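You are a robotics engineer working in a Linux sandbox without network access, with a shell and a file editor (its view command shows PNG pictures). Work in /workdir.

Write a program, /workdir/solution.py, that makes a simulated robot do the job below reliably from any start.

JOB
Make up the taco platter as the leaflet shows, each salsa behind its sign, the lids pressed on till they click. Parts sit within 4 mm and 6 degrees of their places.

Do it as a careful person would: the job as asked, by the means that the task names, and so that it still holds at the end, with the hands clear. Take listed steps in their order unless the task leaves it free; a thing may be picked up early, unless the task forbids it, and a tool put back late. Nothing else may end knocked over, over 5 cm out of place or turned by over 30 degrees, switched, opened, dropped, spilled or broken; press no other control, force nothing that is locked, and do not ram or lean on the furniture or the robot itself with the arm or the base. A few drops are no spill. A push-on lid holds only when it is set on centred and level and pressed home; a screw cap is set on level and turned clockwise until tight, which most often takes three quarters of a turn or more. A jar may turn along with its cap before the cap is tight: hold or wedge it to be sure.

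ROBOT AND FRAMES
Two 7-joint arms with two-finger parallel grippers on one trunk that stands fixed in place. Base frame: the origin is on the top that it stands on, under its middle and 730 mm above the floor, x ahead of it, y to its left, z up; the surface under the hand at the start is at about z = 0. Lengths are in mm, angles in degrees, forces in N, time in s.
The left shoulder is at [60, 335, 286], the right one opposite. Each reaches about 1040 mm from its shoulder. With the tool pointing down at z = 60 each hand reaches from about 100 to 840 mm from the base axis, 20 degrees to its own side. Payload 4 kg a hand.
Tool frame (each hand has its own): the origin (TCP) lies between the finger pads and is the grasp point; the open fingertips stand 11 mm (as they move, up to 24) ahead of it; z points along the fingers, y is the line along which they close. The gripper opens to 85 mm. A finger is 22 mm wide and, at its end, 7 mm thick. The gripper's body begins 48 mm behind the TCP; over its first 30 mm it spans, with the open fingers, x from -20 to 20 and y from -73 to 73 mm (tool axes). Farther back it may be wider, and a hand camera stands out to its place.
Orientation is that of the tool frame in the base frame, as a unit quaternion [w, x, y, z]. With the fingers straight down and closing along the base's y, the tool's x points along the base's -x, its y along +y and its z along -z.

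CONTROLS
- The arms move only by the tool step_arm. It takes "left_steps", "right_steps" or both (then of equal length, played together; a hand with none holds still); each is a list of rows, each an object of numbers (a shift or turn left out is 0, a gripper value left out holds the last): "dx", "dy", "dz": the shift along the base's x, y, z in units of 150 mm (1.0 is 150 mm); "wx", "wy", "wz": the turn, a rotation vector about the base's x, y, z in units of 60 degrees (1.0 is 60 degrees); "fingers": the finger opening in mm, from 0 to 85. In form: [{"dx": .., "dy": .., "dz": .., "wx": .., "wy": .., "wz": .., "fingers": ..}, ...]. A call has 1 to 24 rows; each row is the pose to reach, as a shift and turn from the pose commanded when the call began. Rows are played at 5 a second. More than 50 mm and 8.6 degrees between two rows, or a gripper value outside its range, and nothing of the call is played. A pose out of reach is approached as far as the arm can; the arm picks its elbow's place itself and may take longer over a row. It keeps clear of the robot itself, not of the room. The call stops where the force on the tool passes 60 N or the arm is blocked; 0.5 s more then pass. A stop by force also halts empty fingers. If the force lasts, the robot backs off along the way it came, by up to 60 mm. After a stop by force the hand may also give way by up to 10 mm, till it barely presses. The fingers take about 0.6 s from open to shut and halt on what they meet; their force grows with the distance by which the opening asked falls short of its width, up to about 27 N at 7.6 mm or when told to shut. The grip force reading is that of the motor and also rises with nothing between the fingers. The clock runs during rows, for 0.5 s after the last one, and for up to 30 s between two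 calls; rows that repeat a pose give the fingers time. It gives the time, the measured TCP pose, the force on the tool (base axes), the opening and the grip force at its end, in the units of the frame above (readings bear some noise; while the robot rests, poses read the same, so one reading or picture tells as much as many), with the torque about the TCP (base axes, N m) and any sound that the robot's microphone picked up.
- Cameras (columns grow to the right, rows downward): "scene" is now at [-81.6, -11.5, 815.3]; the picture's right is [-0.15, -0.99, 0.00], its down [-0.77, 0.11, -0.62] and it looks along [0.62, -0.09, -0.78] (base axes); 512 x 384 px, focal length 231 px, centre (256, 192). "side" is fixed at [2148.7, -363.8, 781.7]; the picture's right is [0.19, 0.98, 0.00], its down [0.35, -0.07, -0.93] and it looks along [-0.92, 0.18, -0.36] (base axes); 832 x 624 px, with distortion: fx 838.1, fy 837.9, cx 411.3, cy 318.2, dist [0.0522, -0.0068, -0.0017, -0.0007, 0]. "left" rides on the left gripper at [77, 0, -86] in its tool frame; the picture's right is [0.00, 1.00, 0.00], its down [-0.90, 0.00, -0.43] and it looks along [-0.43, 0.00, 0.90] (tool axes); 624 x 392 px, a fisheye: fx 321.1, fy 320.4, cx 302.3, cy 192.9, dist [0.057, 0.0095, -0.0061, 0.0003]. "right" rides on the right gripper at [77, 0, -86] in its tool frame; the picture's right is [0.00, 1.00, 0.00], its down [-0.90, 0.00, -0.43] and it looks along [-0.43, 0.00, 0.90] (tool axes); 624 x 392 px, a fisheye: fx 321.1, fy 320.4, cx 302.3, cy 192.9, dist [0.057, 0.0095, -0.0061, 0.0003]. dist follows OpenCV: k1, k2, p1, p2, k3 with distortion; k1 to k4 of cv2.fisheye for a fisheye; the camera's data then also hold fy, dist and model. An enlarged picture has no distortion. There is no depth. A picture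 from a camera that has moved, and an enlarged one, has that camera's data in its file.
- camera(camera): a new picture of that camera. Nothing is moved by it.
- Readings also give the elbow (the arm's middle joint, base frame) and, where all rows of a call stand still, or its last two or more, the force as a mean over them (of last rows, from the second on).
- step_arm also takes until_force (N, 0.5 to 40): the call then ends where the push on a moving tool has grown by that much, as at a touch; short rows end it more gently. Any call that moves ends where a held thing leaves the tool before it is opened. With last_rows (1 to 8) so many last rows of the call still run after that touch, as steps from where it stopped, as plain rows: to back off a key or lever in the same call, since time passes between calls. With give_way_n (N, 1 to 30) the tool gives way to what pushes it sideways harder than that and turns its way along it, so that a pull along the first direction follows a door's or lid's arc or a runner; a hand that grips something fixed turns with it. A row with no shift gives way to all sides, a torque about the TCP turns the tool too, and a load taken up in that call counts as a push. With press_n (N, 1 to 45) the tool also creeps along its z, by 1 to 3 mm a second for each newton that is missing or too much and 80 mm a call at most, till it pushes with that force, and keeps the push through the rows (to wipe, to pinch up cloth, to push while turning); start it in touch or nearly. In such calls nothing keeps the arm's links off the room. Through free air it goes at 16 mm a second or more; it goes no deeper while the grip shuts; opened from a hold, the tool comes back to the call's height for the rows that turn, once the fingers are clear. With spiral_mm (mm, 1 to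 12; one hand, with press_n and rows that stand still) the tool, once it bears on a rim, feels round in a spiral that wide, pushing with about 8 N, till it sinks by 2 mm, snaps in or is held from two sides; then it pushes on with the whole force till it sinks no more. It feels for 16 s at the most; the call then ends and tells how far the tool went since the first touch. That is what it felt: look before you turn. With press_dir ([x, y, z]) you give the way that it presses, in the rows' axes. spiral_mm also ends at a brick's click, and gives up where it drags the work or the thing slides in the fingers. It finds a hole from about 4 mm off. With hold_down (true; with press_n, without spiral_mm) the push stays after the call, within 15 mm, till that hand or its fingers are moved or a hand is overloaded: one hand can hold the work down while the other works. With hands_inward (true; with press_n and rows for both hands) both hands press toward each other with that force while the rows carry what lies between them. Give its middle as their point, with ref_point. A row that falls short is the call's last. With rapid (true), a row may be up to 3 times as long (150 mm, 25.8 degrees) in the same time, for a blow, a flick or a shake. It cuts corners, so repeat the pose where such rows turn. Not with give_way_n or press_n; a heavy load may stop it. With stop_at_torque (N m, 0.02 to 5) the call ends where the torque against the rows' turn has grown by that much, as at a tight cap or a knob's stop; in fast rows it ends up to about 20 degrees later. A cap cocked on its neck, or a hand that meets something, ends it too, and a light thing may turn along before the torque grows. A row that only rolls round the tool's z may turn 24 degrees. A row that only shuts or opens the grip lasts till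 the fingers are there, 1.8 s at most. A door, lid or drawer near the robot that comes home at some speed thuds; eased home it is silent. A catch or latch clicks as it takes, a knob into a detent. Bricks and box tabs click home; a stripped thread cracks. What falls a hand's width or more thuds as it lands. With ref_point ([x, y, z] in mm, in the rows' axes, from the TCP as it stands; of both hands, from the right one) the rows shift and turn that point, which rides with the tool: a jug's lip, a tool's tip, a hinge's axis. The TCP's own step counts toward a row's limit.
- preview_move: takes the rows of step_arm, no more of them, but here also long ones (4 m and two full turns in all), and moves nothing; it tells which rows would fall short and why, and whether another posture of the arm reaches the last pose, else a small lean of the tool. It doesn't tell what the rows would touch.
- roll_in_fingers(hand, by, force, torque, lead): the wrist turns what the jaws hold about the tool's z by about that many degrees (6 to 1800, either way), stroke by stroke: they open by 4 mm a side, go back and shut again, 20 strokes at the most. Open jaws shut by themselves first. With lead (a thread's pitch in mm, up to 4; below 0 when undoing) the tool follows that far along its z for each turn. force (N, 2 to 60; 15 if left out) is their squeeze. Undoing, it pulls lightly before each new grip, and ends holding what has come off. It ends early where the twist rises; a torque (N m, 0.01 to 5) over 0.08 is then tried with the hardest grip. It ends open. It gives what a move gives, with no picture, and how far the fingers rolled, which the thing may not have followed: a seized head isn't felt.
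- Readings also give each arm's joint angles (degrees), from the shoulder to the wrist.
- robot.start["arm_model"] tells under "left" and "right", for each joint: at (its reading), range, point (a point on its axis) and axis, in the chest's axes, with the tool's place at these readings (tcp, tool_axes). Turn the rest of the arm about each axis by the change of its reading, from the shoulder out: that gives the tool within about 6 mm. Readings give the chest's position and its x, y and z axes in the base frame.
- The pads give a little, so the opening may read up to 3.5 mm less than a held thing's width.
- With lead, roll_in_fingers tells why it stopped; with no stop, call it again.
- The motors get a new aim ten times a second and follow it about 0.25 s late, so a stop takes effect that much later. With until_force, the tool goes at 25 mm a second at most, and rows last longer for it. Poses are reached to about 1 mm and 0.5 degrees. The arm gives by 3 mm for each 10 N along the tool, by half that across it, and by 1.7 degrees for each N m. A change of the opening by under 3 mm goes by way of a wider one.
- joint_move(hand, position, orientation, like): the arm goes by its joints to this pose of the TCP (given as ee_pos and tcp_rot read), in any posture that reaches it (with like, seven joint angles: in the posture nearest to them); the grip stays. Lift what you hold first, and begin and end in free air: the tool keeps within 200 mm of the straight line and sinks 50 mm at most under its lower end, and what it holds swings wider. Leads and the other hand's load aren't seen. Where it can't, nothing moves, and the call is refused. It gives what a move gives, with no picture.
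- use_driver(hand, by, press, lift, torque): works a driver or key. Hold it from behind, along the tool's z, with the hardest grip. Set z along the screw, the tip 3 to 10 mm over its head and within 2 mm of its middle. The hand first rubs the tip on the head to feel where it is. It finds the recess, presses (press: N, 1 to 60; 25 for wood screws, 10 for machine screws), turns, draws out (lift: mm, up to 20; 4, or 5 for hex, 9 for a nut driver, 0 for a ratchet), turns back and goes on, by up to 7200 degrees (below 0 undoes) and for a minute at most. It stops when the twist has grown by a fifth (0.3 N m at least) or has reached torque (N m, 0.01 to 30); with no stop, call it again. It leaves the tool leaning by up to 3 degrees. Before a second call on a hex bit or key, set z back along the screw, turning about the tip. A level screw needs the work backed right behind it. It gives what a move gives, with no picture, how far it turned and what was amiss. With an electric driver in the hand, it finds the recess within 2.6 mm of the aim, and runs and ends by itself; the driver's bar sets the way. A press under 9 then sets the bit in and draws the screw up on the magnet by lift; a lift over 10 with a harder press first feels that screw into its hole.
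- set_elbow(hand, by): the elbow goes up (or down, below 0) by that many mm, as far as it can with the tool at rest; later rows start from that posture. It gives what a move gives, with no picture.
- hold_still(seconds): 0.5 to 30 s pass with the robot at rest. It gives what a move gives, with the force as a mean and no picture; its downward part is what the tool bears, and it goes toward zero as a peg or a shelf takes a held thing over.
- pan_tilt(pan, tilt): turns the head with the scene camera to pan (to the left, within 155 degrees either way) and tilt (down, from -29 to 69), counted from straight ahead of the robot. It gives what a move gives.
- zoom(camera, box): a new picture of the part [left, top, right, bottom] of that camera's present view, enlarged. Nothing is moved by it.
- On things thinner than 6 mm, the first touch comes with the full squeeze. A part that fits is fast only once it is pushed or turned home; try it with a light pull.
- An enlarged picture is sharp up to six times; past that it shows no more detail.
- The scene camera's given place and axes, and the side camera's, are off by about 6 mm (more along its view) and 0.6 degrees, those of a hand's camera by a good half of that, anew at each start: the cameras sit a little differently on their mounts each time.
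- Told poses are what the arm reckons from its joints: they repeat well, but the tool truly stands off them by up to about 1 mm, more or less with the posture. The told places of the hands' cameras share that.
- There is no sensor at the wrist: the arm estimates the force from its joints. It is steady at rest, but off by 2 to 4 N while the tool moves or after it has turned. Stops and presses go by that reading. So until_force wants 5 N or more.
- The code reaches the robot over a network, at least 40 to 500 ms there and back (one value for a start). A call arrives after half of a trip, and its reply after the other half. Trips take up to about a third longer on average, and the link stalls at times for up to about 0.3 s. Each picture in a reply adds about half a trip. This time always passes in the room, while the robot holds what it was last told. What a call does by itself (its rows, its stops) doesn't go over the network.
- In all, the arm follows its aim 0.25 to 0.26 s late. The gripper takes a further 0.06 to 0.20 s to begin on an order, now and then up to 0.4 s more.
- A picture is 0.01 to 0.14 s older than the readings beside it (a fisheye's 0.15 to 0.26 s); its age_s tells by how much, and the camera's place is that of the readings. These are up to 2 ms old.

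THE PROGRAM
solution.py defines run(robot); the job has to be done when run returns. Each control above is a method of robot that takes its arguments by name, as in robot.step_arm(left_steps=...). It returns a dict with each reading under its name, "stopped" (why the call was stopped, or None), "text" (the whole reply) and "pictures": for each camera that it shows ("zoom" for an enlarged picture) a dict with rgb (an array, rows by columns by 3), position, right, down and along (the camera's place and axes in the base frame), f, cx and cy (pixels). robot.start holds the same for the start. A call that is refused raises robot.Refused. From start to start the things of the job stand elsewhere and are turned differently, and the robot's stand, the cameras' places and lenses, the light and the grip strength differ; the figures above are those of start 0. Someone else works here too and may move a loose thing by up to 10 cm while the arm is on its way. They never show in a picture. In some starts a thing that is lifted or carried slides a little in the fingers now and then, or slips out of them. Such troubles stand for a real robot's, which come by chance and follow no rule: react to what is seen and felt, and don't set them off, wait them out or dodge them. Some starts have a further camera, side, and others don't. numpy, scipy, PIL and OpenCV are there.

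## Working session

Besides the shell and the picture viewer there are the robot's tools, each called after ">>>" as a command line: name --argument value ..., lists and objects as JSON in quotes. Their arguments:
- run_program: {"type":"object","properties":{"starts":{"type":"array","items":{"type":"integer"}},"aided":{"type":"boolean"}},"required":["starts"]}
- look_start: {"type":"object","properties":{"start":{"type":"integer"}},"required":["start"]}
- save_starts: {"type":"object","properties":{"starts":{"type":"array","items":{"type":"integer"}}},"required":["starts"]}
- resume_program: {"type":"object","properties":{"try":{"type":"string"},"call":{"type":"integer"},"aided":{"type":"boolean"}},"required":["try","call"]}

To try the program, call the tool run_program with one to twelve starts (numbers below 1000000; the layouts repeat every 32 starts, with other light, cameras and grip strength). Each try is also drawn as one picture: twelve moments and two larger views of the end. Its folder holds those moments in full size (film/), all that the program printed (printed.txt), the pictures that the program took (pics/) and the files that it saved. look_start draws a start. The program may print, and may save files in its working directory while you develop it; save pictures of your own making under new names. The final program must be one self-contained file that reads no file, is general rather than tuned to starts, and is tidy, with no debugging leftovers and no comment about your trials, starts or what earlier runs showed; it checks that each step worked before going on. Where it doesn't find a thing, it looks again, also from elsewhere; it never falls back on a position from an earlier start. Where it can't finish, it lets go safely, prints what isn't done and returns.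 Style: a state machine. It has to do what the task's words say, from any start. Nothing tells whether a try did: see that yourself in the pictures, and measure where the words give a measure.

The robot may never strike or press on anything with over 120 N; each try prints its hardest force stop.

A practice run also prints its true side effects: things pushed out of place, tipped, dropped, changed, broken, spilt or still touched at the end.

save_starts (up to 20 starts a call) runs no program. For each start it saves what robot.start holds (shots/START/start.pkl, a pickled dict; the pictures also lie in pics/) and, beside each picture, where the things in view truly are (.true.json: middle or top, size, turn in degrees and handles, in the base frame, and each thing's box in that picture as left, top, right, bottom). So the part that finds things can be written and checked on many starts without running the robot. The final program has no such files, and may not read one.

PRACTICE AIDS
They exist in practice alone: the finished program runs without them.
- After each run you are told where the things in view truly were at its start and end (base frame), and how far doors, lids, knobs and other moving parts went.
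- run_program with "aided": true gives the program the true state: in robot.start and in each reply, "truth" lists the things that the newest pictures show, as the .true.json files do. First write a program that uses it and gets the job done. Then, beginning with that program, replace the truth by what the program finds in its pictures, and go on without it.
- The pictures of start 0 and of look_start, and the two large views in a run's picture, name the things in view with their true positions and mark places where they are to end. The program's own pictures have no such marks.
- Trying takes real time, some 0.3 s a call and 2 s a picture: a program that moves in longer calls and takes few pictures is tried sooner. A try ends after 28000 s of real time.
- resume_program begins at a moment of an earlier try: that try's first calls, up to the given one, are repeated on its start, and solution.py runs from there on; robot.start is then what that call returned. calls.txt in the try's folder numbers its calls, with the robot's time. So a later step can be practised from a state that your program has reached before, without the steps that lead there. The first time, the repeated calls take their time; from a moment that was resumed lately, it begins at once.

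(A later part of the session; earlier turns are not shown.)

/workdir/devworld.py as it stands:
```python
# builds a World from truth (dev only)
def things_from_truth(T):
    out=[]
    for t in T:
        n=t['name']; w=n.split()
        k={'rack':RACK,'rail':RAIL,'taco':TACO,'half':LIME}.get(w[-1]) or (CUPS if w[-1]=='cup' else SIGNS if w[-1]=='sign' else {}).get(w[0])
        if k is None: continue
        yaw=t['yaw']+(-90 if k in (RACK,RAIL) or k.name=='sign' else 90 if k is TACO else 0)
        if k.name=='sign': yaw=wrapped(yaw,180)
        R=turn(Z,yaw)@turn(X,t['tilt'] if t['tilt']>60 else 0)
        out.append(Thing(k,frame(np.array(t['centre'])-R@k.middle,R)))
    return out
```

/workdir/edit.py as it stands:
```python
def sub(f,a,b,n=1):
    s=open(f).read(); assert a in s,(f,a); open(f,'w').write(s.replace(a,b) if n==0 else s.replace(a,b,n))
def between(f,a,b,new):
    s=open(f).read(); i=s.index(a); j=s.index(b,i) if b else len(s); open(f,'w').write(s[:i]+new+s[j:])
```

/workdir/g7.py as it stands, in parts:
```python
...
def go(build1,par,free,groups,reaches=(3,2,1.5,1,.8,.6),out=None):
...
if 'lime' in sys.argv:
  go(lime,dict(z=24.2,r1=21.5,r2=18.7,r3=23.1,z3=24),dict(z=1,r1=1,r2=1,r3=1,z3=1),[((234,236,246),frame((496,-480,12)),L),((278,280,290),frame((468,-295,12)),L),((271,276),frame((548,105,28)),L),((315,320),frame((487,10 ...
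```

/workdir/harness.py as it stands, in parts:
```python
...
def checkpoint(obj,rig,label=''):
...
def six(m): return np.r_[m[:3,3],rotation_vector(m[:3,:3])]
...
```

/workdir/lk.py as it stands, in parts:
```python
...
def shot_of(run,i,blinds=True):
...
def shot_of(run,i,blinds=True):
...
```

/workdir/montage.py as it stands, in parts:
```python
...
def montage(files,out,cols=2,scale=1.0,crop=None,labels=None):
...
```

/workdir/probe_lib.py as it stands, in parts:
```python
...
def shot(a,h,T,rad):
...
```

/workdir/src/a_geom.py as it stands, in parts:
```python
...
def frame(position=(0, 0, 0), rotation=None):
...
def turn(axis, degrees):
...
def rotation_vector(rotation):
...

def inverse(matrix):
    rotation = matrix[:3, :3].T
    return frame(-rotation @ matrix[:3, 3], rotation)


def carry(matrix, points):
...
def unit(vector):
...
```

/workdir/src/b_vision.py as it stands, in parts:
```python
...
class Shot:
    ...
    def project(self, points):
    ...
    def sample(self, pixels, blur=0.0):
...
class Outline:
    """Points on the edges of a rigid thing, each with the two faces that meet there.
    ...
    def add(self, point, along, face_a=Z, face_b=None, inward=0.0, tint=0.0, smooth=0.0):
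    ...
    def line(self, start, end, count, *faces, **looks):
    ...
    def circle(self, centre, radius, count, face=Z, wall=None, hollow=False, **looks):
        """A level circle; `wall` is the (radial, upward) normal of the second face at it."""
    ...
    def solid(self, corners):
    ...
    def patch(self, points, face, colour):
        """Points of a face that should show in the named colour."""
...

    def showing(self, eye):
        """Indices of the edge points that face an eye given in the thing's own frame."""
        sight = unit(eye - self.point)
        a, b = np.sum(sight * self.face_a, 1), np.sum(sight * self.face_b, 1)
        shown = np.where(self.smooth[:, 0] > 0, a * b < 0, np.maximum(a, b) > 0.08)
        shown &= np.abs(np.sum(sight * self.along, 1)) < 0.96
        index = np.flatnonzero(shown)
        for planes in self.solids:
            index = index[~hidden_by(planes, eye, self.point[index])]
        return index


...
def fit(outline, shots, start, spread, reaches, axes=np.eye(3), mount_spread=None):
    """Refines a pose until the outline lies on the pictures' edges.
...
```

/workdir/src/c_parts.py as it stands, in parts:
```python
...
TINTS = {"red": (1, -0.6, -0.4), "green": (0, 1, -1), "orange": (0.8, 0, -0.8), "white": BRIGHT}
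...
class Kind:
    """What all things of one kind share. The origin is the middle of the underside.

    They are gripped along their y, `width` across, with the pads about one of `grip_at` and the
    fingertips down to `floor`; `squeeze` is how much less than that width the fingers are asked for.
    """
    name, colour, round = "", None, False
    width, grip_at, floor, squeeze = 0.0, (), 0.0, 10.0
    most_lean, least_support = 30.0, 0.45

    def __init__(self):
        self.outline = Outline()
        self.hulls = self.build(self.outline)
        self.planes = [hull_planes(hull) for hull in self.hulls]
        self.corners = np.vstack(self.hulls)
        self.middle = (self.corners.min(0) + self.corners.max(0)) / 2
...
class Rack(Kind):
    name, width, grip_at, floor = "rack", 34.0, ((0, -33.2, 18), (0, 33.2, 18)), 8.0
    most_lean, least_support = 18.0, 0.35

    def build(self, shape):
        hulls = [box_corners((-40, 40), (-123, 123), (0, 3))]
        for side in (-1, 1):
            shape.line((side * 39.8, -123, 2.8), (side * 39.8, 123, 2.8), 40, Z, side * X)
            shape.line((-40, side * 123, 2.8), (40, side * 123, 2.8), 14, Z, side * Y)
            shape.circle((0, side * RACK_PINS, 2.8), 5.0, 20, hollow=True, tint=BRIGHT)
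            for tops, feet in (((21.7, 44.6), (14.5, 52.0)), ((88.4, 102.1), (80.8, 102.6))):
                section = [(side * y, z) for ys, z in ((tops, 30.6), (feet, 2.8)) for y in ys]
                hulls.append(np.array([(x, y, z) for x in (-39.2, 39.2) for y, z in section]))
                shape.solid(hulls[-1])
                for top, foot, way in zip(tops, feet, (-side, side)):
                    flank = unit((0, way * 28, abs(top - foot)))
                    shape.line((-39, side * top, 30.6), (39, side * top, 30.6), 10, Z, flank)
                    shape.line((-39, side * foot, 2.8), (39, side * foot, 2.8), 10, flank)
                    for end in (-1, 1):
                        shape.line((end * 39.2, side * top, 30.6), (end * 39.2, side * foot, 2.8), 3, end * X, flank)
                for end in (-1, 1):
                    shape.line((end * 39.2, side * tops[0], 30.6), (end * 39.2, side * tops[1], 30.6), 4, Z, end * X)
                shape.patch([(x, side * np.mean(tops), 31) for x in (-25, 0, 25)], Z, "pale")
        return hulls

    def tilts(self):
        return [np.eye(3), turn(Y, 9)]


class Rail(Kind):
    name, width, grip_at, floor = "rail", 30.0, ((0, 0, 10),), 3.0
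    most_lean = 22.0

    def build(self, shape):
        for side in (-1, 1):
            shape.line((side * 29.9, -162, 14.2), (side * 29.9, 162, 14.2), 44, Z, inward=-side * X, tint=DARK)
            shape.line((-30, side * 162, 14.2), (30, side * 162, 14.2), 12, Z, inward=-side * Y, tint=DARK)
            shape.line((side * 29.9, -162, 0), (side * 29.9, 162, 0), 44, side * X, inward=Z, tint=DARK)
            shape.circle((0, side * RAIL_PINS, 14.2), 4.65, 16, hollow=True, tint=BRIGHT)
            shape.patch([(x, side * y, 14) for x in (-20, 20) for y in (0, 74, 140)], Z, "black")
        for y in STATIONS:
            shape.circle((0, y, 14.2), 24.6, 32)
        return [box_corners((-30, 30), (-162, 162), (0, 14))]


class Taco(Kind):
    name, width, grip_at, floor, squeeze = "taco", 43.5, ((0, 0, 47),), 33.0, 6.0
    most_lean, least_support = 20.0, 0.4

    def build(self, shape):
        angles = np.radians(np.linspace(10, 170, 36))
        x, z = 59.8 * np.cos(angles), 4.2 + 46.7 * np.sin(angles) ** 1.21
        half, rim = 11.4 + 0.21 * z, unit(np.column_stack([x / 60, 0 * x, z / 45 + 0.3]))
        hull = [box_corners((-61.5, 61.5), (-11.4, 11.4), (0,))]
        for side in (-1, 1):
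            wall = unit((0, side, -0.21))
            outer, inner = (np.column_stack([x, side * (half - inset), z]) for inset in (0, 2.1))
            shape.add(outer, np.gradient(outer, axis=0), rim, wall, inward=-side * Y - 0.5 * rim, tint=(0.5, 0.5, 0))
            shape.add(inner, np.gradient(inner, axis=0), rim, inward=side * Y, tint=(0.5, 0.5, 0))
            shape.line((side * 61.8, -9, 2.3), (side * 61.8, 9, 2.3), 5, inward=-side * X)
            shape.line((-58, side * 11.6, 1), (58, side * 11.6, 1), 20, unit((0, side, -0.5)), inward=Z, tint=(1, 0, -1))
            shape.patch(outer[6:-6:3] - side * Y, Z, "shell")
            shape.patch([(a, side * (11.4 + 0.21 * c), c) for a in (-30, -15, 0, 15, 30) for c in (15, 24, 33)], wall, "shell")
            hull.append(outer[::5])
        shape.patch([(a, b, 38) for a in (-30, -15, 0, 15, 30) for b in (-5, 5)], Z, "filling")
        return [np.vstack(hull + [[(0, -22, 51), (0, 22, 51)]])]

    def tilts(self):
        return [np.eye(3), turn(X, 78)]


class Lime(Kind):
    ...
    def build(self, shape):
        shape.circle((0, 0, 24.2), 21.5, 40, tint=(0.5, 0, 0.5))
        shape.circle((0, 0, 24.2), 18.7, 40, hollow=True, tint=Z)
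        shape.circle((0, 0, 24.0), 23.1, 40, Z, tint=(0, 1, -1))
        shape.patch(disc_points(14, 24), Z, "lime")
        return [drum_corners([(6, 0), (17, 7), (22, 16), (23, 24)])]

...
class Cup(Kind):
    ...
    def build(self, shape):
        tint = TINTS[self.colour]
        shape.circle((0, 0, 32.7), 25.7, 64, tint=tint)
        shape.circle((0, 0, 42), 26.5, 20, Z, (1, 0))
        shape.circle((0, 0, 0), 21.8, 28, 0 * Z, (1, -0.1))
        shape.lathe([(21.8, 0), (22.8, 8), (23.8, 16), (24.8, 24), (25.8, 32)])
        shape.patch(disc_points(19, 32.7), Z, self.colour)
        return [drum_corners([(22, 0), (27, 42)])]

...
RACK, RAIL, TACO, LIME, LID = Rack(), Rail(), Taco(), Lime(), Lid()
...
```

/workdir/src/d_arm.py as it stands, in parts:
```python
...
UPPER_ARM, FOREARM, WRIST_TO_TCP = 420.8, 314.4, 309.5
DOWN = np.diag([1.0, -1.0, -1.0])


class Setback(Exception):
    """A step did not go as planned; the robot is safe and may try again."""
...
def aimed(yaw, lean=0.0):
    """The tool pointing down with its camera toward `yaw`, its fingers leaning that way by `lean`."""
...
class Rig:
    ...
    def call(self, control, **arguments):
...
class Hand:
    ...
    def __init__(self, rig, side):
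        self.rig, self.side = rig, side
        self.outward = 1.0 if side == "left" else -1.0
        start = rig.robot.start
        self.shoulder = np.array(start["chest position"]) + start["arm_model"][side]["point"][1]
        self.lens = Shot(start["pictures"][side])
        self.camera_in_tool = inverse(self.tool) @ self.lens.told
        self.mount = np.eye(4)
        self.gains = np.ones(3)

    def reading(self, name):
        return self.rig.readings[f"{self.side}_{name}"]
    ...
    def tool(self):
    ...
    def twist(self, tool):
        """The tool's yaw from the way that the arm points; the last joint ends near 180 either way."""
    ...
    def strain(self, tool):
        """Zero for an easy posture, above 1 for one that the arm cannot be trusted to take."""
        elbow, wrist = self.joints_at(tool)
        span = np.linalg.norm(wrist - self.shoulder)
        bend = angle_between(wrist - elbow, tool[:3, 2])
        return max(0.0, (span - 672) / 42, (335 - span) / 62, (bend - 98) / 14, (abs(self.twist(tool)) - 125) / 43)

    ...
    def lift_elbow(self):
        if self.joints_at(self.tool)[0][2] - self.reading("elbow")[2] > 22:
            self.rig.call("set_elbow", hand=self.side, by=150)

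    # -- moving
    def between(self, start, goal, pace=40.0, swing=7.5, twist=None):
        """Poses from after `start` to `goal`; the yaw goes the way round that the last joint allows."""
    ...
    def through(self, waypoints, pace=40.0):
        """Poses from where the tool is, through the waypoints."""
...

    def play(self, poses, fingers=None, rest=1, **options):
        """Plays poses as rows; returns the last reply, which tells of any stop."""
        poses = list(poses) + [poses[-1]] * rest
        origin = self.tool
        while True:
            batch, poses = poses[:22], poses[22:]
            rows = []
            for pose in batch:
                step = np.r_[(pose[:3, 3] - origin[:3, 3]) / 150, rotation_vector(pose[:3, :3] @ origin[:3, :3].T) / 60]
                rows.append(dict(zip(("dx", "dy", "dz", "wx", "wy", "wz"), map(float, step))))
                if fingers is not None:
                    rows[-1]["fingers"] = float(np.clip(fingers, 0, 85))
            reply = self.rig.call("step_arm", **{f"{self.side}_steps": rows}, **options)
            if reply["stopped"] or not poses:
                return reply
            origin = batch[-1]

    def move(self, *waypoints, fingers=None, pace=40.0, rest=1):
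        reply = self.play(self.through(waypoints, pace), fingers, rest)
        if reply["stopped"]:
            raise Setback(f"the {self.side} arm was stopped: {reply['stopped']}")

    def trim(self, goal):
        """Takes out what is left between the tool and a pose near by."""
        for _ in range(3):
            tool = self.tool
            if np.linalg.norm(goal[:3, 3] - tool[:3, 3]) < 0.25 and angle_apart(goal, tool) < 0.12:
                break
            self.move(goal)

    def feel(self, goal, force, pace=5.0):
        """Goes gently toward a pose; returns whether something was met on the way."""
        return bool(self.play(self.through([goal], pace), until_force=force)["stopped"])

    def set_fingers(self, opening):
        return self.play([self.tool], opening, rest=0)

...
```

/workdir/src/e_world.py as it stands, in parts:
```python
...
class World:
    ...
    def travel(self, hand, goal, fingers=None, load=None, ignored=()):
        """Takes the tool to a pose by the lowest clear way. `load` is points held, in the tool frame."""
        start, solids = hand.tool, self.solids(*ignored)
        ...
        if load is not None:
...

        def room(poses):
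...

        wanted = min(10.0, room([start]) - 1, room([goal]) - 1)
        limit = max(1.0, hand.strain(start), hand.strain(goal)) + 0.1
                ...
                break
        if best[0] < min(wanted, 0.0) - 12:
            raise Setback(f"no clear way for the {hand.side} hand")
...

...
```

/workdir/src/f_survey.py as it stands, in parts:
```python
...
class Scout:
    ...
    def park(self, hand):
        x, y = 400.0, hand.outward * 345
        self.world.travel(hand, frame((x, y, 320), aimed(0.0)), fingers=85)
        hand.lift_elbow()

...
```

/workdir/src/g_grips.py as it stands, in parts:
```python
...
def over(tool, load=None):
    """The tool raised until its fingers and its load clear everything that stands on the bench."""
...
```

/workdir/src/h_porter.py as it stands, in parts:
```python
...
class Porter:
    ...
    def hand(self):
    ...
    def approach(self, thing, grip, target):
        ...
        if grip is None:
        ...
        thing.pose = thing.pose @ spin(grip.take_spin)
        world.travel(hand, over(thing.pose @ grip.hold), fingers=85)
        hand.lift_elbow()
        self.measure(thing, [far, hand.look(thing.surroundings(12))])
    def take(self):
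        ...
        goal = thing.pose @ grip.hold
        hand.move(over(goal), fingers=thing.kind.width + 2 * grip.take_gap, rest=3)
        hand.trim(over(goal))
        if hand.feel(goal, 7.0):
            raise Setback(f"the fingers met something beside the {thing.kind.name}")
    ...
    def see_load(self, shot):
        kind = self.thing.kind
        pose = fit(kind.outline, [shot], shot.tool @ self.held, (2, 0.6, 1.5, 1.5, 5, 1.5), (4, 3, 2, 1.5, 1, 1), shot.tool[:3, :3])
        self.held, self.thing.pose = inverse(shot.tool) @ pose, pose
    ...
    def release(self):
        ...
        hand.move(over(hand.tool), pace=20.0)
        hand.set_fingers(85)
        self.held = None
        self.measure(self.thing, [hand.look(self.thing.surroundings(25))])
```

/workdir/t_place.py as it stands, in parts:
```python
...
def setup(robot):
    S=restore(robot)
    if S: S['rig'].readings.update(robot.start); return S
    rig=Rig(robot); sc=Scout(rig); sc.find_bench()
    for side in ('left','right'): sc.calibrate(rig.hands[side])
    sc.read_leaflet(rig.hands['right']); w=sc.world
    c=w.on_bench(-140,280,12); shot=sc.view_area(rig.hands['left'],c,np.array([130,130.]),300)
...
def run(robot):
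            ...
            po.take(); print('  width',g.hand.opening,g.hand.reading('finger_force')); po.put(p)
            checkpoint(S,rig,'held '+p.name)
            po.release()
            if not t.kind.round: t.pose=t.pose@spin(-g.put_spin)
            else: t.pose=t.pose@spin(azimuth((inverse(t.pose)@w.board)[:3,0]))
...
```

```bash
cd /workdir && sed -i 's/(234,236,246)/(234,236,245)/; s/(278,280,290)/(278,280,289)/' g7.py && cat >> g7.py <<'E'
def taco(p):
    s=Outline(); a=np.radians(np.linspace(10,170,36))
    x,z=p['a']*np.cos(a),p['z0']+p['h']*np.sin(a)**p['e']
    half,rim=p['w']+p['fl']*z,unit(np.column_stack([x/60,0*x,z/45+.3]))
    for side in (-1,1):
        wall=unit((0,side,-.21)); outer,inner=(np.column_stack([x,side*(half-i),z]) for i in (0,p['t']))
        s.add(outer,np.gradient(outer,axis=0),rim,wall,inward=-side*Y-.5*rim,tint=(.5,.5,0))
        s.add(inner,np.gradient(inner,axis=0),rim,inward=side*Y,tint=(.5,.5,0))
        s.line((side*p['xe'],-8,p['ze']),(side*p['xe'],8,p['ze']),6,inward=-side*X,tint=(.5,.5,0))
    s.solid([(x*.85,y*(8+.21*z),z) for x,z in zip(61*np.cos(a[::5]),3+40*np.sin(a[::5])) for y in (-1,1)]+[(0,0,1)])
    return s
T=(2,2,0,0,0,2)
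if 'taco' in sys.argv:
  go(taco,dict(a=59.8,z0=4.2,h=46.7,e=1.21,w=11.4,fl=.21,t=2.1,xe=61.8,ze=2.3),dict(a=1,z0=2,h=2,e=.1,w=1,fl=.03,t=.5,xe=1,ze=1),[((107,109,118),frame((604,-471,12),turn(Z,-21)),T),((151,153,162),frame((605,-345,12)),T),((190,192,201),frame((605,-265,12)),T),((188,),frame((520,-67,31)),T),((232,),frame((519,-132,31)),T)],out='view/b.png')
def cup(p):
    s=Outline(); s.circle((0,0,p['z']),p['r'],64,tint=TINTS[COL]); s.circle((0,0,p['zr']),p['rr'],40,Z,(1,0)); return s
if 'cup' in sys.argv:
  for COL,g in (('red',[((323,325,334),frame((555,210,12)),L),((365,),frame((619,-137,28)),L)]),('green',[((367,369,378),frame((603,480,0)),L),((409,),frame((618,-62,28)),L)]),('orange',[((412,414,423),frame((555,298,12)),L),((444,),frame((618,12,28)),L)])):
    go(cup,dict(z=32.7,r=25.7,zr=42,rr=26.5),dict(z=1,r=1,zr=1,rr=1),g)
E
python g7.py lime taco cup
```

```text
n 1166 median 0.059 z=24.13(0.14) r1=21.47(0.04) r2=18.82(0.04) r3=22.93(0.04) z3=23.93(0.16) p00=0.74(0.07) p01=0.45(0.06) p10=0.54(0.09) p11=0.50(0.05) p20=0.52(0.08) p21=0.72(0.08) p30=0.10(0.08) p31=0.84(0.08)
n 1345 median 0.069 a=59.56(0.42) z0=4.02(1.30) h=47.27(1.29) e=1.21(0.03) w=11.29(0.31) fl=0.21(0.01) t=2.07(0.04) xe=61.75(0.13) ze=2.19(0.55) p00=0.70(0.15) p01=0.79(0.04) p05=0.25(0.08) p10=0.79(0.16) p11=0.70(0.04) p15=-0.01(0.08) p20=0.80(0.14) p21=0.58(0.04) p25=-0.00(0.08) p30=0.79(0.23) p31=0.65(0.07) p35=0.12(0.14) p40=0.77(0.22) p41=-0.07(0.07) p45=0.40(0.13)
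n 416 median 0.112 z=32.42(0.42) r=25.55(0.08) zr=42.22(0.41) rr=26.49(0.09) p00=0.04(0.12) p01=0.00(0.06) p10=-0.15(0.14) p11=0.19(0.13)
n 416 median 0.094 z=32.17(0.25) r=25.87(0.07) zr=41.91(0.25) rr=26.57(0.08) p00=-0.67(0.14) p01=-0.20(0.12) p10=0.74(0.18) p11=0.03(0.13)
n 416 median 0.098 z=32.82(0.25) r=25.67(0.06) zr=42.68(0.27) rr=26.40(0.08) p00=0.16(0.13) p01=0.13(0.06) p10=0.34(0.15) p11=-0.19(0.11)
```

View /workdir/view/b.png

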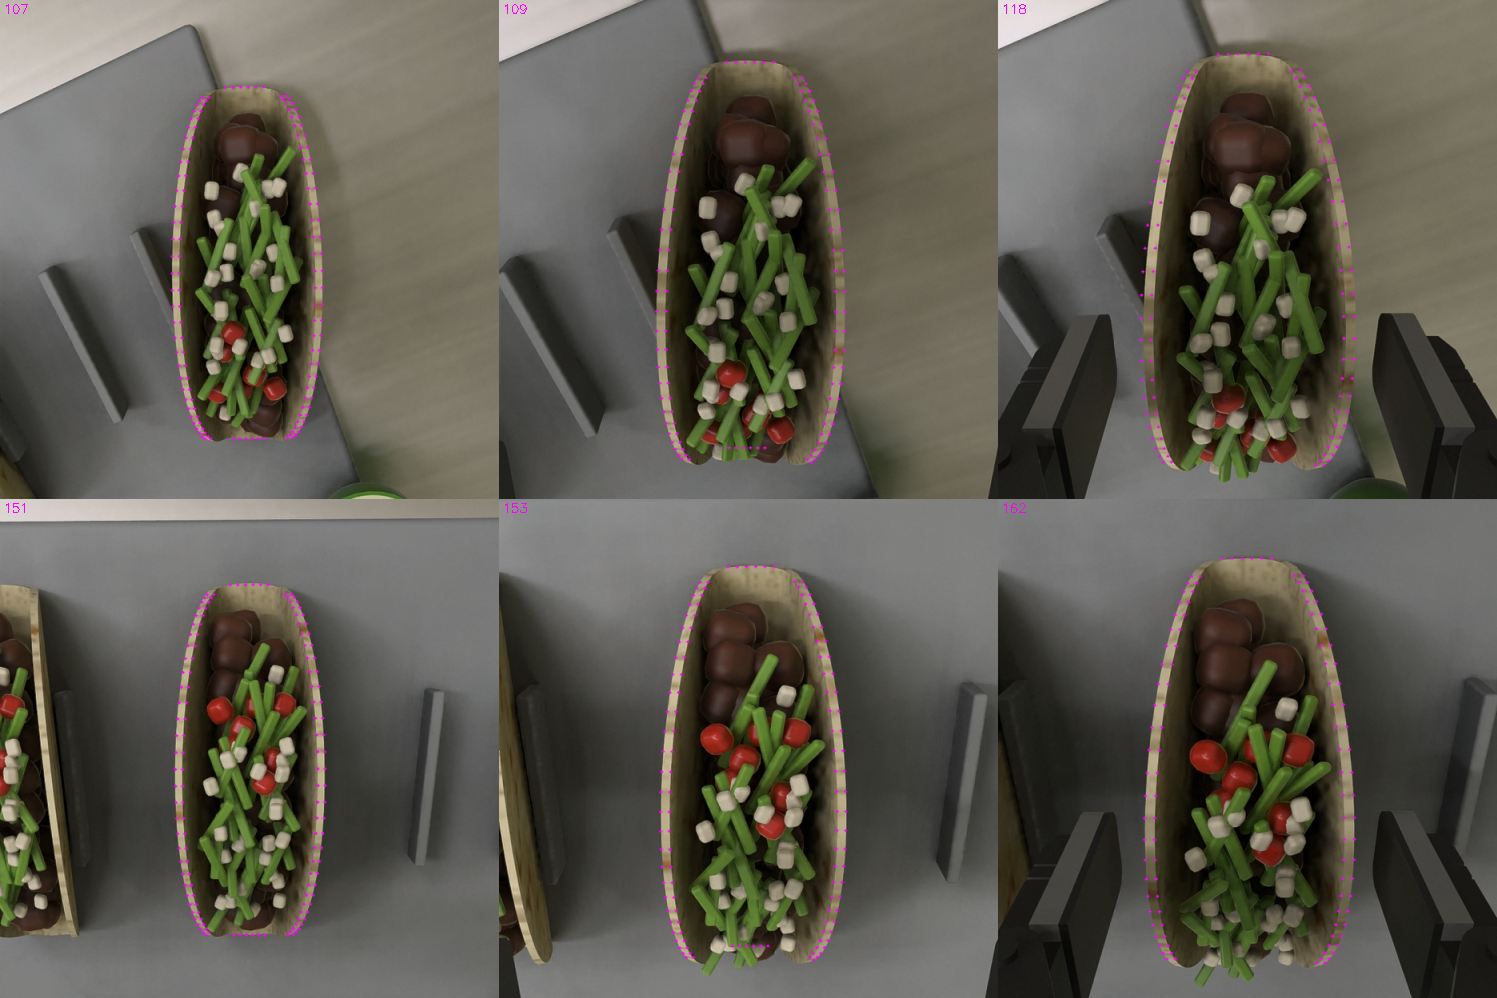

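```bash
cd /workdir && python - <<'E'
from lk import *
from montage import montage
R='runs/010_start2'; ims=[]
for i,z in ((245,0),(250,0),(271,0),(378,0),(383,0),(404,0),(162,0),(183,0)):
    s=shot_of(R,i); s.mount=s.mount
    cam=inverse(s.tool)@s.camera
    # virtual view in tool frame: same camera, fixed crop
    c=unit(np.array([0,0,8.])-cam[:3,3]); r=Y; d=np.cross(c,r); span=.33 if i>200 else .55
    u,v=np.meshgrid(np.linspace(-span,span,390),np.linspace(-span,span,390))
    P=carry(s.tool,cam[:3,3]+100*(c+u[...,None]*r+v[...,None]*d))
    ims.append(np.clip(s.sample(s.project(P))*1.2,0,255).astype(np.uint8)[:,:,::-1].copy())
montage(ims,'view/a.png',4,1.0)
E
```

```text
(no output)
```

View /workdir/view/a.png

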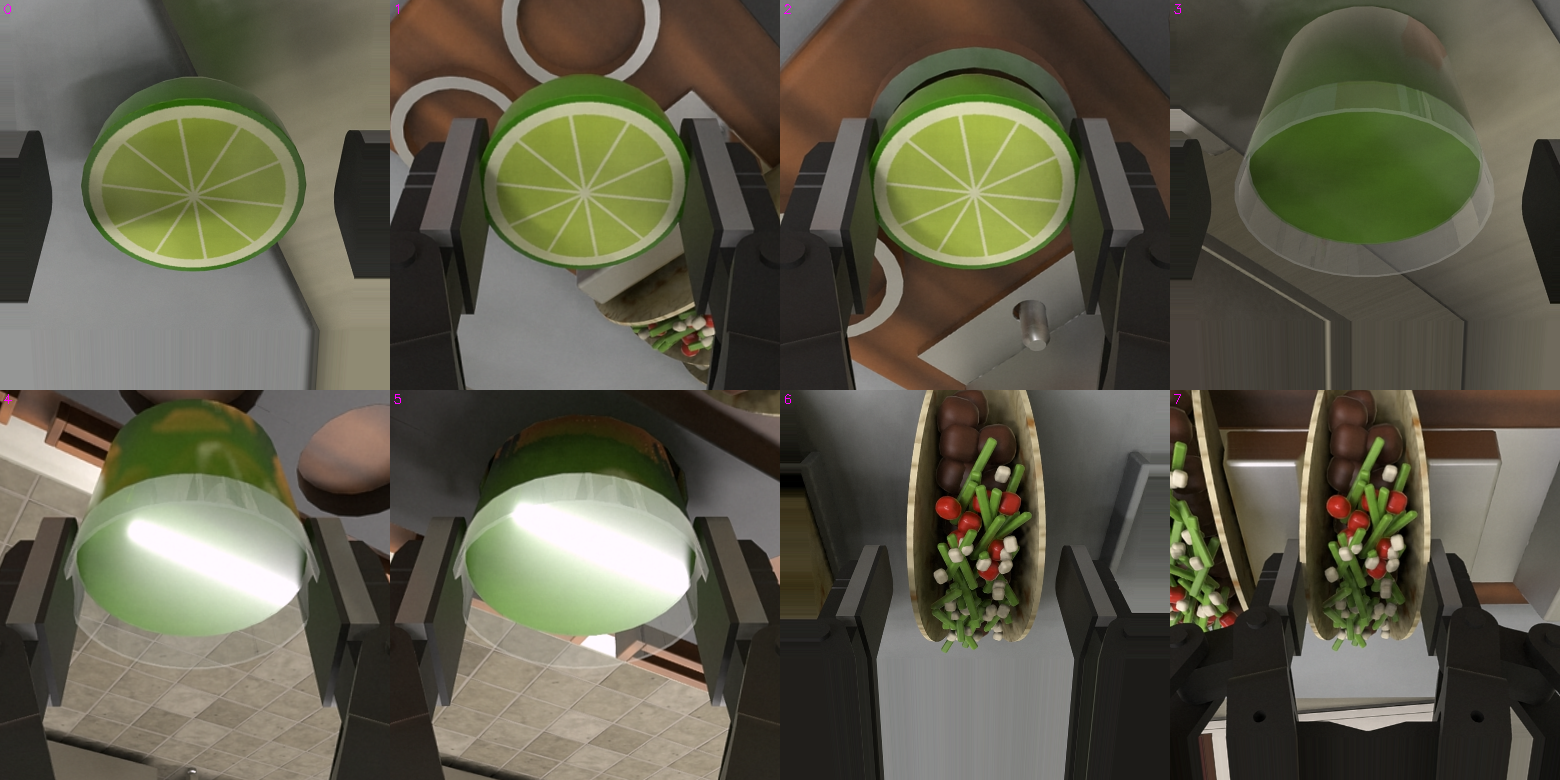

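```bash
cd /workdir && python - <<'E'
from edit import *
sub('src/b_vision.py','''    def showing(self, eye):''','''    def squashed(self, factor):
        """The same outline, narrower along y."""
        shape = copy.copy(self)
        shape.point = self.point * (1, factor, 1)
        return shape

    def showing(self, eye):''')
sub('src/c_parts.py','''    name, colour, round = "", None, False
''','''    name, colour, round, soft = "", None, False, True
''')
sub('src/c_parts.py','''    most_lean, least_support = 18.0, 0.35''','''    soft, most_lean, least_support = False, 18.0, 0.35''')
sub('src/c_parts.py','''"rail", 30.0, ((0, 0, 10),), 3.0
    most_lean = 22.0''','''"rail", 26.0, ((0, 0, 10),), 3.0
    soft, most_lean = False, 22.0''')
sub('src/c_parts.py','''        shape.patch([(a, b, 38)''','''        shape.solid([(0.85 * a, side * (8 + 0.18 * c), 0.85 * c) for a, c in zip(x[::5], z[::5]) for side in (-1, 1)])
        shape.patch([(a, b, 38)''')
sub('src/c_parts.py','''x, z = 59.8 * np.cos(angles), 4.2 + 46.7''','''x, z = 59.6 * np.cos(angles), 4.1 + 47.1''')
sub('src/c_parts.py','''(side * 61.8, 9, 2.3), 5, inward=-side * X)''','''(side * 61.8, 9, 2.3), 6, unit((side, 0, 0.6)), inward=-side * X, tint=(0.5, 0.5, 0))''')
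sub('src/c_parts.py','"taco", 43.5,','"taco", 44.0,')
sub('src/c_parts.py','(0, 0, 24.2), 18.7','(0, 0, 24.2), 18.8'); sub('src/c_parts.py','(0, 0, 24.0), 23.1','(0, 0, 24.0), 22.95')
sub('src/c_parts.py','shape.circle((0, 0, 32.7), 25.7, 64','shape.circle((0, 0, 32.5), 25.7, 64')
sub('src/c_parts.py','shape.circle((0, 0, 42), 26.5, 20','shape.circle((0, 0, 42.1), 26.5, 32')
# aim tracking
sub('src/d_arm.py','''        self.gains = np.ones(3)
''','''        self.gains = np.ones(3)
        self.aim = self.tool
''')
between('src/d_arm.py','    def play(','    def move(','''    def play(self, poses, fingers=None, rest=1, **options):
        """Plays poses as rows; returns the last reply, which tells of any stop.

        Rows count from the commanded pose, which `aim` follows. The arm settles up to 1 mm off
        that pose by chance, so the measured pose only draws `aim` a little toward itself.
        """
        poses = list(poses) + [poses[-1]] * rest
        while poses:
            batch, poses = poses[:22], poses[22:]
            rows = [dict(zip(("dx", "dy", "dz", "wx", "wy", "wz"), map(float, step_between(self.aim, pose) / ROW_UNITS)))
                    for pose in batch]
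            if fingers is not None:
                rows = [dict(row, fingers=float(np.clip(fingers, 0, 85))) for row in rows]
            reply = self.rig.call("step_arm", **{f"{self.side}_steps": rows}, **options)
            miss = step_between(batch[-1], self.tool)
            if reply["stopped"] or np.abs(miss).max() > 6:
                self.aim = self.tool
                break
            self.aim = stepped(batch[-1], 0.3 * miss)
        return reply

''')
sub('src/d_arm.py','''DOWN = np.diag([1.0, -1.0, -1.0])
''','''DOWN = np.diag([1.0, -1.0, -1.0])
ROW_UNITS = np.array([150.0] * 3 + [60.0] * 3)
''')
sub('src/a_geom.py','''def inverse(''','''def step_between(a, b):
    """The shift and the turn, along the base's axes, that take one frame to another."""
    return np.r_[b[:3, 3] - a[:3, 3], rotation_vector(b[:3, :3] @ a[:3, :3].T)]


def stepped(matrix, step):
    return frame(matrix[:3, 3] + step[:3], turn(step[3:], 1.0) @ matrix[:3, :3])


def inverse(''')
between('src/d_arm.py','    def trim(','    def feel(','''    def trim(self, goal, within=0.5):
        """Repeats a move until the tool has settled close to the pose."""
        for _ in range(3):
            miss = step_between(goal, self.tool)
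            if np.abs(miss[:2]).max() < within and abs(miss[2]) < 1.5 * within and np.abs(miss[3:]).max() < 0.6 * within:
                break
            self.move(goal)

''')
sub('src/d_arm.py','''        return self.play([self.tool], opening, rest=0)''','''        return self.play([self.aim], opening, rest=0)''')
sub('src/d_arm.py','''            self.rig.call("set_elbow", hand=self.side, by=150)''','''            self.rig.call("set_elbow", hand=self.side, by=150)
            self.aim = self.tool''')
between('src/e_world.py','        wanted = min(10.0','        limit =','''        if room([goal]) < -5:
            raise Setback(f"no room for the {hand.side} hand")
        wanted = min(10.0, room([start]) - 1, room([goal]) - 1)
''')
sub('src/e_world.py','''        if best[0] < min(wanted, 0.0) - 12:''','''        if room(hand.through(best[1], 20.0)) < min(wanted, 0.0) - 2:''')
sub('src/h_porter.py','''        world.travel(hand, over(thing.pose @ grip.hold), fingers=85)
''','''        hand.set_fingers(thing.kind.width + 2 * grip.take_gap)
        world.travel(hand, over(thing.pose @ grip.hold))
''')
sub('src/h_porter.py','''        hand.move(over(goal), fingers=thing.kind.width + 2 * grip.take_gap, rest=3)
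        hand.trim(over(goal))
''','''        hand.move(over(goal))
''')
sub('src/h_porter.py','''        hand.set_fingers(85)
''','')
sub('src/h_porter.py','''        pose = fit(kind.outline, [shot], shot.tool''','''        outline = kind.outline.squashed(min(1.0, self.hand.opening / kind.width) if kind.soft else 1.0)
        pose = fit(outline, [shot], shot.tool''')
sub('t_place.py',"    if S: S['rig'].readings.update(robot.start); return S","""    if S:
        S['rig'].readings.update(robot.start)
        for h in S['rig'].hands.values(): h.aim=getattr(h,'aim',h.tool)
        return S""")
sub('t_place.py',"""            checkpoint(S,rig,'held '+p.name)
""","""            checkpoint(S,rig,'held '+p.name)
            if t.kind is LID: print('LID',six(inverse(p.pose(w))@g.hand.tool@po.held)); return
""")
E
python build.py harness.py devworld.py t_place.py
```

```text
1647 lines
```

>>> resume_program --try "010_start2" --call 444 --aided true

```text
start 2: the program ran to its end; ended at 579 s after 51 calls; force stops 0; side effects: none; picture: runs/013_start2/film.png
truly, at the start (base frame, mm): serving board middle [565.0, -25.0, 28.0], turned 90.0 degrees; steel taco rack middle [317.0, -394.0, 27.0], turned 101.0 degrees; black salsa rail middle [380.0, -25.0, 19.0], turned 90.0 degrees; beef taco middle [604.0, -471.0, 38.0], turned -111.0 degrees; beef taco middle [605.0, -345.0, 38.0], turned 90.0 degrees; beef taco middle [605.0, -265.0, 38.0], turned 90.0 degrees; lime half middle [496.0, -480.0, 24.0], turned -159.0 degrees; lime half middle [468.0, -295.0, 24.0], turned -163.0 degrees; red salsa cup middle [555.0, 210.0, 33.0], turned 90.0 degrees; red salsa sign middle [550.0, 390.0, 34.0], turned 90.0 degrees; green salsa cup middle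 [603.0, 480.0, 21.0], turned -144.0 degrees; green salsa sign middle [400.0, 390.0, 34.0], turned 90.0 degrees; orange salsa cup middle [555.0, 298.0, 33.0], turned 90.0 degrees; orange salsa sign middle [625.0, 390.0, 34.0], turned 90.0 degrees; white salsa cup middle [348.0, 475.0, 21.0], turned 85.0 degrees; white salsa sign middle [475.0, 390.0, 34.0], turned 90.0 degrees
truly, at the end (base frame, mm): serving board middle [565.0, -25.0, 28.0], turned 90.0 degrees; steel taco rack middle [517.0, -67.0, 44.0], turned 90.0 degrees; black salsa rail middle [617.0, -25.0, 35.0], turned 90.0 degrees; beef taco middle [521.0, -3.0, 57.0], turned -90.0 degrees; beef taco middle [520.0, -67.0, 57.0], turned 90.0 degrees; beef taco middle [519.0, -133.0, 57.0], turned 90.0 degrees; lime half middle [548.0, 106.0, 40.0], turned -89.0 degrees; lime half middle [487.0, 105.0, 40.0], turned -122.0 degrees; red salsa cup middle [619.0, -137.0, 49.0], turned 60.0 degrees; red salsa sign middle [550.0, 390.0, 34.0], turned 90.0 degrees; green salsa cup middle [617.0, -61.0, 49.0], turned 107.0 degrees; green salsa sign middle [400.0, 390.0, 34.0], turned 90.0 degrees; orange salsa cup middle [618.0, 12.0, 49.0], turned 61.0 degrees; orange salsa sign middle [625.0, 390.0, 34.0], turned 90.0 degrees; white salsa cup middle [617.0, 87.0, 49.0], turned 114.0 degrees; white salsa sign middle [475.0, 390.0, 34.0], turned 90.0 degrees
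restored 2.5 /workdir/runs/010_start2/ck_508.8_616.4_-344.3.pkl [ 510.6  616.8 -344. ]
  measure 446 cup [ 0.01 -0.39  0.57  0.02 -0.03 -0.43] merit 0.47 truth white salsa cup d=[ 0.4 -0.   0.6] tilt 0.0/0
  measure 449 cup [ 0.23 -0.21  0.08  0.   -0.02 -0.12] merit 0.42 truth white salsa cup d=[ 0.4 -0.3  0.7] tilt 0.0/0
white cup left lean -0.0 225 330 9.0 9.0
  width 53.2 41.0
  load 459 [ 0.01 -0.54  0.75  0.42  0.21  0.  ] merit -0.31 truth white salsa cup d=[ 0.  -0.5  1. ] tilt 0.3/2
  place [-0.32  0.18 -0.47 -0.03  0.01  0.08] (0.603672104970485, 120)
  load 461 [ 0.3  -0.27 -0.2  -0.14  0.01  0.02] merit -0.43 truth white salsa cup d=[1.1 0.1 0.5] tilt 0.3/3
  place [-0.36  0.12 -0.46 -0.03  0.01  0.07] (0.54208465994004, 76)
put white cup False [0.53 0.54 3.05] [-1.8  0.7  4.3]
== ck call 464 t 538 held white cup
  measure 468 cup [-0.2  -0.08 -0.81  0.01  0.19 -0.73] merit 0.53 truth white salsa cup d=[ 0.6 -0.3  0.9] tilt 0.1/0
  result [0.07 0.68 1.28 0.06 0.03 0.1 ]
== ck call 468 t 542 done white cup
  measure 471 lid [ 0.38  0.11  0.88  0.01  0.02 -0.02] merit 0.44 
  measure 474 lid [ 0.22  0.63 -0.77  0.    0.02 -0.01] merit 0.37 
lid of the red cup right lean 15.0 60 0 9.0 9.0
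  width 48.5 0.1
  load 485 [ 1.96  0.05  0.08 -0.07  0.85  0.01] merit -0.98 
  place [0. 0. 0. 0. 0. 0.] (0.00021631525687177265, 7)
  load 488 [ 0.41  0.91  0.28 -1.47  0.7  -0.03] merit -1.52 
  place [ 0.06  0.45 -0.52  0.01 -0.01  0.  ] (0.8997412605000097, 96)
  load 490 [ 1.23  2.12 -0.24 -1.95  1.12  0.03] merit -1.50 
  place [-0.07  0.35 -0.8   0.02 -0.02  0.  ] (0.8334898901856483, 96)
  load 492 [ 0.28  1.06 -0.45 -0.82  0.17  0.04] merit -1.48 
  place [ 0.34  0.84  0.31 -0.01  0.01 -0.  ] (0.7701220929648035, 96)
put lid of the red cup False [ 0.32 -0.69  0.23] [-0.5 -0.8  0.5]
== ck call 495 t 578 held lid of the red cup
LID [ 0.77  0.2   0.07  0.04 -0.06 -0.01]
```

```bash
cd /workdir && R=runs/013_start2; tail -19 $R/log.txt | head -11 | cut -c1-150; ls $R/pics/*.look | sed 's/.*\///;s/.look//' | tr '\n' ' '; cat > sh.py <<'E'
from lk import *
from montage import montage
import os
R=sys.argv[1]; ims=[]; ids=[int(a) for a in sys.argv[4:]]
for i in ids:
    f=f'{R}/m{i:04d}.jpg'
    ims.append(cv2.imread(f) if os.path.exists(f) else np.clip(shot_of(R,i).rgb,0,255).astype(np.uint8)[:,:,::-1].copy())
montage(ims,'view/a.png',int(sys.argv[2]),float(sys.argv[3]),labels=[str(i) for i in ids])
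E
python sh.py $R 3 0.7 459 461 474 $(ls $R/pics/*.look | sed 's/.*\///;s/.look//' | awk '$1>474' | head -3)
```

```text
469 546.5 step_arm l 11 {} [399.7, 344.7, 319.1] F [0.0, -0.1, -0.7] w 84.8 0.0 elb [ 97. 340. 705.] None []
470 550.7 step_arm r 17 {} [432.9, 242.0, 121.6] F [0.0, 0.1, -2.8] w 85.2 0.1 elb [230. -60. 560.] None []
472 552.7 step_arm r 1 {} [432.8, 241.5, 121.6] F [0.5, -0.1, -2.0] w 76.3 0.0 elb [230. -60. 560.] None []
473 553.7 step_arm r 3 {} [459.9, 288.0, 121.9] F [-0.8, 1.4, 0.9] w 76.3 0.1 elb [250. -30. 512.] None []
475 554.7 step_arm r 2 {} [460.1, 288.2, 121.9] F [-0.1, 0.1, 0.6] w 76.3 0.1 elb [249. -30. 513.] None []
476 558.4 step_arm r 19 {'until_force': 7.0} [460.8, 289.9, 97.6] F [0.0, 0.8, -2.8] w 76.3 0.1 elb [168.  40. 455.] None []
477 559.2 step_arm r 3 {} [460.9, 289.8, 97.8] F [0.1, 0.8, -3.1] w 76.3 0.1 elb [168.  40. 455.] None []
478 560.0 step_arm r 3 {} [460.9, 289.8, 97.7] F [0.1, 0.7, -3.2] w 76.3 0.1 elb [168.  40. 455.] None []
479 560.8 step_arm r 3 {} [460.9, 289.8, 97.7] F [0.0, 0.6, -3.2] w 76.3 0.0 elb [168.  40. 455.] None []
481 562.1 step_arm r 1 {} [460.9, 289.8, 97.7] F [0.1, 1.0, -3.4] w 48.5 0.0 elb [168.  40. 455.] None []
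482 563.3 step_arm r 3 {} [460.9, 290.2, 117.8] F [0.3, 0.9, -1.6] w 48.5 0.0 elb [168.  36. 463.] None []
446 449 454 459 461 464 468 471 474 480 485 488 490 492 495 
```

View /workdir/view/a.png

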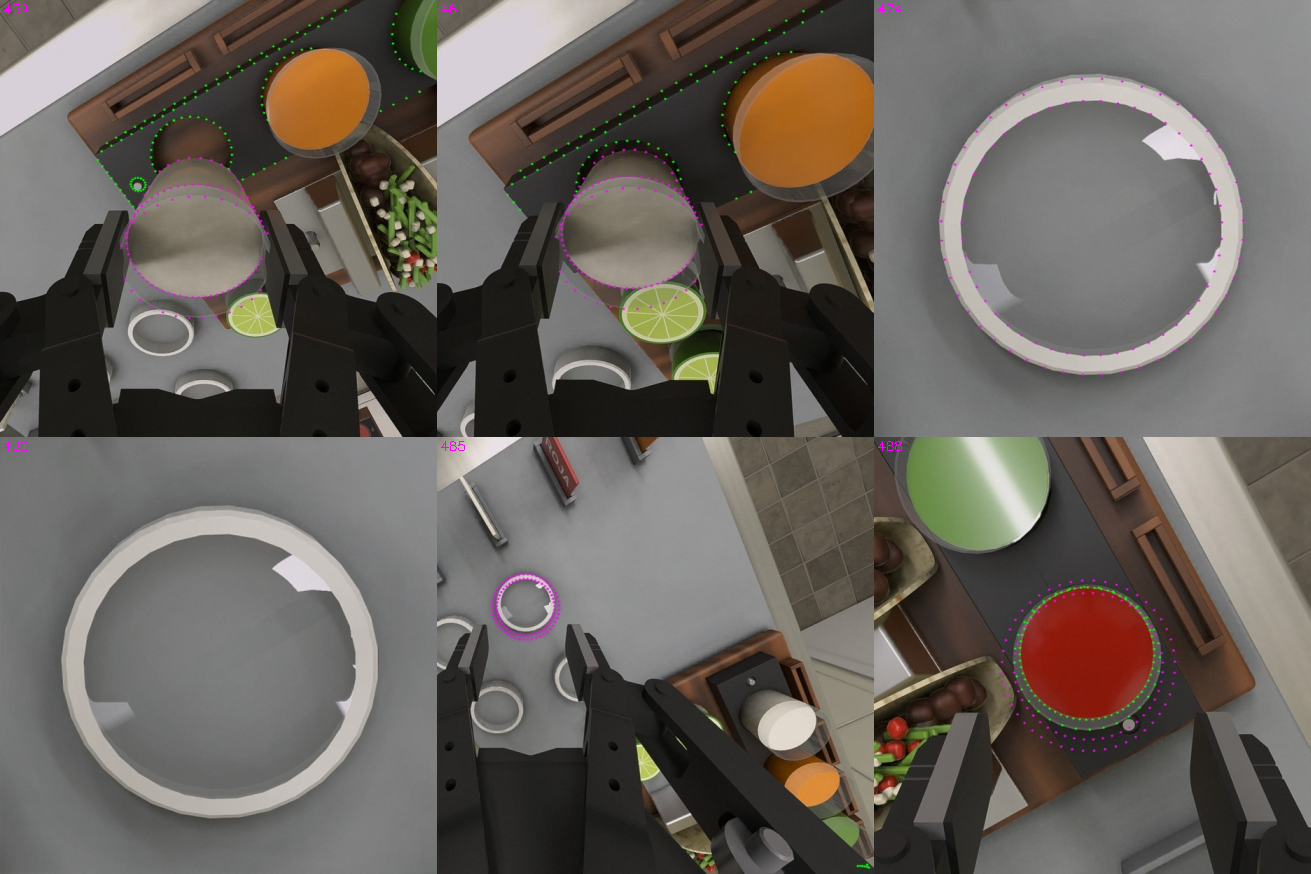

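```bash
cd /workdir && python - <<'E'
from edit import *
sub('src/f_survey.py','''        x, y = 400.0, hand.outward * 345
        self.world.travel(hand, frame((x, y, 320), aimed(0.0)), fingers=85)''','''        self.world.travel(hand, frame((335, hand.outward * 365, 370), aimed(0.0)), fingers=85)''')
sub('src/d_arm.py','''        return max(0.0, (span - 672) / 42, (335 - span) / 62, (bend - 98) / 14, (abs(self.twist(tool)) - 125) / 43)''','''        across = -self.outward * (0.4 * tool[1, 3] + 0.6 * wrist[1])
        return max(0.0, (span - 672) / 42, (335 - span) / 62, (bend - 98) / 14, (abs(self.twist(tool)) - 125) / 43,
                   (across - 140) / 70)''')
sub('src/d_arm.py','''            raise Setback(f"the {self.side} arm was stopped: {reply['stopped']}")
''','''            raise Setback(f"the {self.side} arm was stopped: {reply['stopped']}")
        self.confirm(waypoints[-1])

    def confirm(self, goal):
        if np.abs(step_between(goal, self.tool)).max() > 6:
            raise Setback(f"the {self.side} arm fell short")
''')
sub('src/d_arm.py','''        return bool(self.play(self.through([goal], pace), until_force=force)["stopped"])''','''        met = self.play(self.through([goal], pace), until_force=force)["stopped"]
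        if not met:
            self.confirm(goal)
        return bool(met)''')
sub('t_place.py',"""        for h in S['rig'].hands.values(): h.aim=getattr(h,'aim',h.tool)""","""        for h in S['rig'].hands.values(): h.aim=h.tool""")
E
python build.py harness.py devworld.py t_place.py
```

```text
1656 lines
```

>>> resume_program --try "013_start2" --call 468 --aided true

```text
start 2: the program ran to its end; ended at 569 s after 23 calls; force stops 0; side effects: tp lid1 is still touched; picture: runs/014_start2/film.png
truly, at the start (base frame, mm): serving board middle [565.0, -25.0, 28.0], turned 90.0 degrees; steel taco rack middle [317.0, -394.0, 27.0], turned 101.0 degrees; black salsa rail middle [380.0, -25.0, 19.0], turned 90.0 degrees; beef taco middle [604.0, -471.0, 38.0], turned -111.0 degrees; beef taco middle [605.0, -345.0, 38.0], turned 90.0 degrees; beef taco middle [605.0, -265.0, 38.0], turned 90.0 degrees; lime half middle [496.0, -480.0, 24.0], turned -159.0 degrees; lime half middle [468.0, -295.0, 24.0], turned -163.0 degrees; red salsa cup middle [555.0, 210.0, 33.0], turned 90.0 degrees; red salsa sign middle [550.0, 390.0, 34.0], turned 90.0 degrees; green salsa cup middle [603.0, 480.0, 21.0], turned -144.0 degrees; green salsa sign middle [400.0, 390.0, 34.0], turned 90.0 degrees; orange salsa cup middle [555.0, 298.0, 33.0], turned 90.0 degrees; orange salsa sign middle [625.0, 390.0, 34.0], turned 90.0 degrees; white salsa cup middle [348.0, 475.0, 21.0], turned 85.0 degrees; white salsa sign middle [475.0, 390.0, 34.0], turned 90.0 degrees
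truly, at the end (base frame, mm): serving board middle [565.0, -25.0, 28.0], turned 90.0 degrees; steel taco rack middle [517.0, -67.0, 44.0], turned 90.0 degrees; black salsa rail middle [617.0, -25.0, 35.0], turned 90.0 degrees; beef taco middle [521.0, -3.0, 57.0], turned -90.0 degrees; beef taco middle [520.0, -67.0, 57.0], turned 90.0 degrees; beef taco middle [519.0, -133.0, 57.0], turned 90.0 degrees; lime half middle [548.0, 106.0, 40.0], turned -89.0 degrees; lime half middle [487.0, 105.0, 40.0], turned -122.0 degrees; red salsa cup middle [619.0, -137.0, 49.0], turned 60.0 degrees; red salsa sign middle [550.0, 390.0, 34.0], turned 90.0 degrees; green salsa cup middle [617.0, -61.0, 49.0], turned 107.0 degrees; green salsa sign middle [400.0, 390.0, 34.0], turned 90.0 degrees; orange salsa cup middle [618.0, 12.0, 49.0], turned 61.0 degrees; orange salsa sign middle [625.0, 390.0, 34.0], turned 90.0 degrees; white salsa cup middle [617.0, 87.0, 49.0], turned 112.0 degrees; white salsa sign middle [475.0, 390.0, 34.0], turned 90.0 degrees
restored 0.5 /workdir/runs/013_start2/ck_541.6_616.6_-344.0.pkl [ 541.1  616.6 -344. ]
  measure 470 lid [-0.11 -0.16  0.29  0.01  0.02 -0.  ] merit 0.44 
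  measure 473 lid [ 0.11 -0.11  0.13 -0.01  0.02 -0.02] merit 0.41 
lid of the red cup left lean 15.0 0 0 9.0 9.0
  width 58.8 40.5
  load 481 [-0.47 -0.    0.22  0.23 -0.03  0.  ] merit -0.36 
  place [-0.31 -0.14  0.11  0.   -0.   -0.  ] (0.6735911543940918, 96)
  load 483 [ 0.41 -0.26  0.1   0.23 -0.27  0.  ] merit -0.31 
  place [-0.31 -0.09  0.01  0.   -0.01  0.  ] (0.5078870166256341, 96)
  load 488 [ 0.03 -0.   -0.02  0.06 -0.1   0.  ] merit -0.31 
  place [-0.2  -0.03 -0.09  0.   -0.01  0.  ] (0.5381562363399984, 96)
  call 490 None ['heard: snap']
put lid of the red cup False [ 0.23 -0.13  1.87] [0.5 0.7 3.4]
== ck call 491 t 569 held lid of the red cup
LID [ 0.17 -0.13  1.3   0.07 -0.37  0.02]
```

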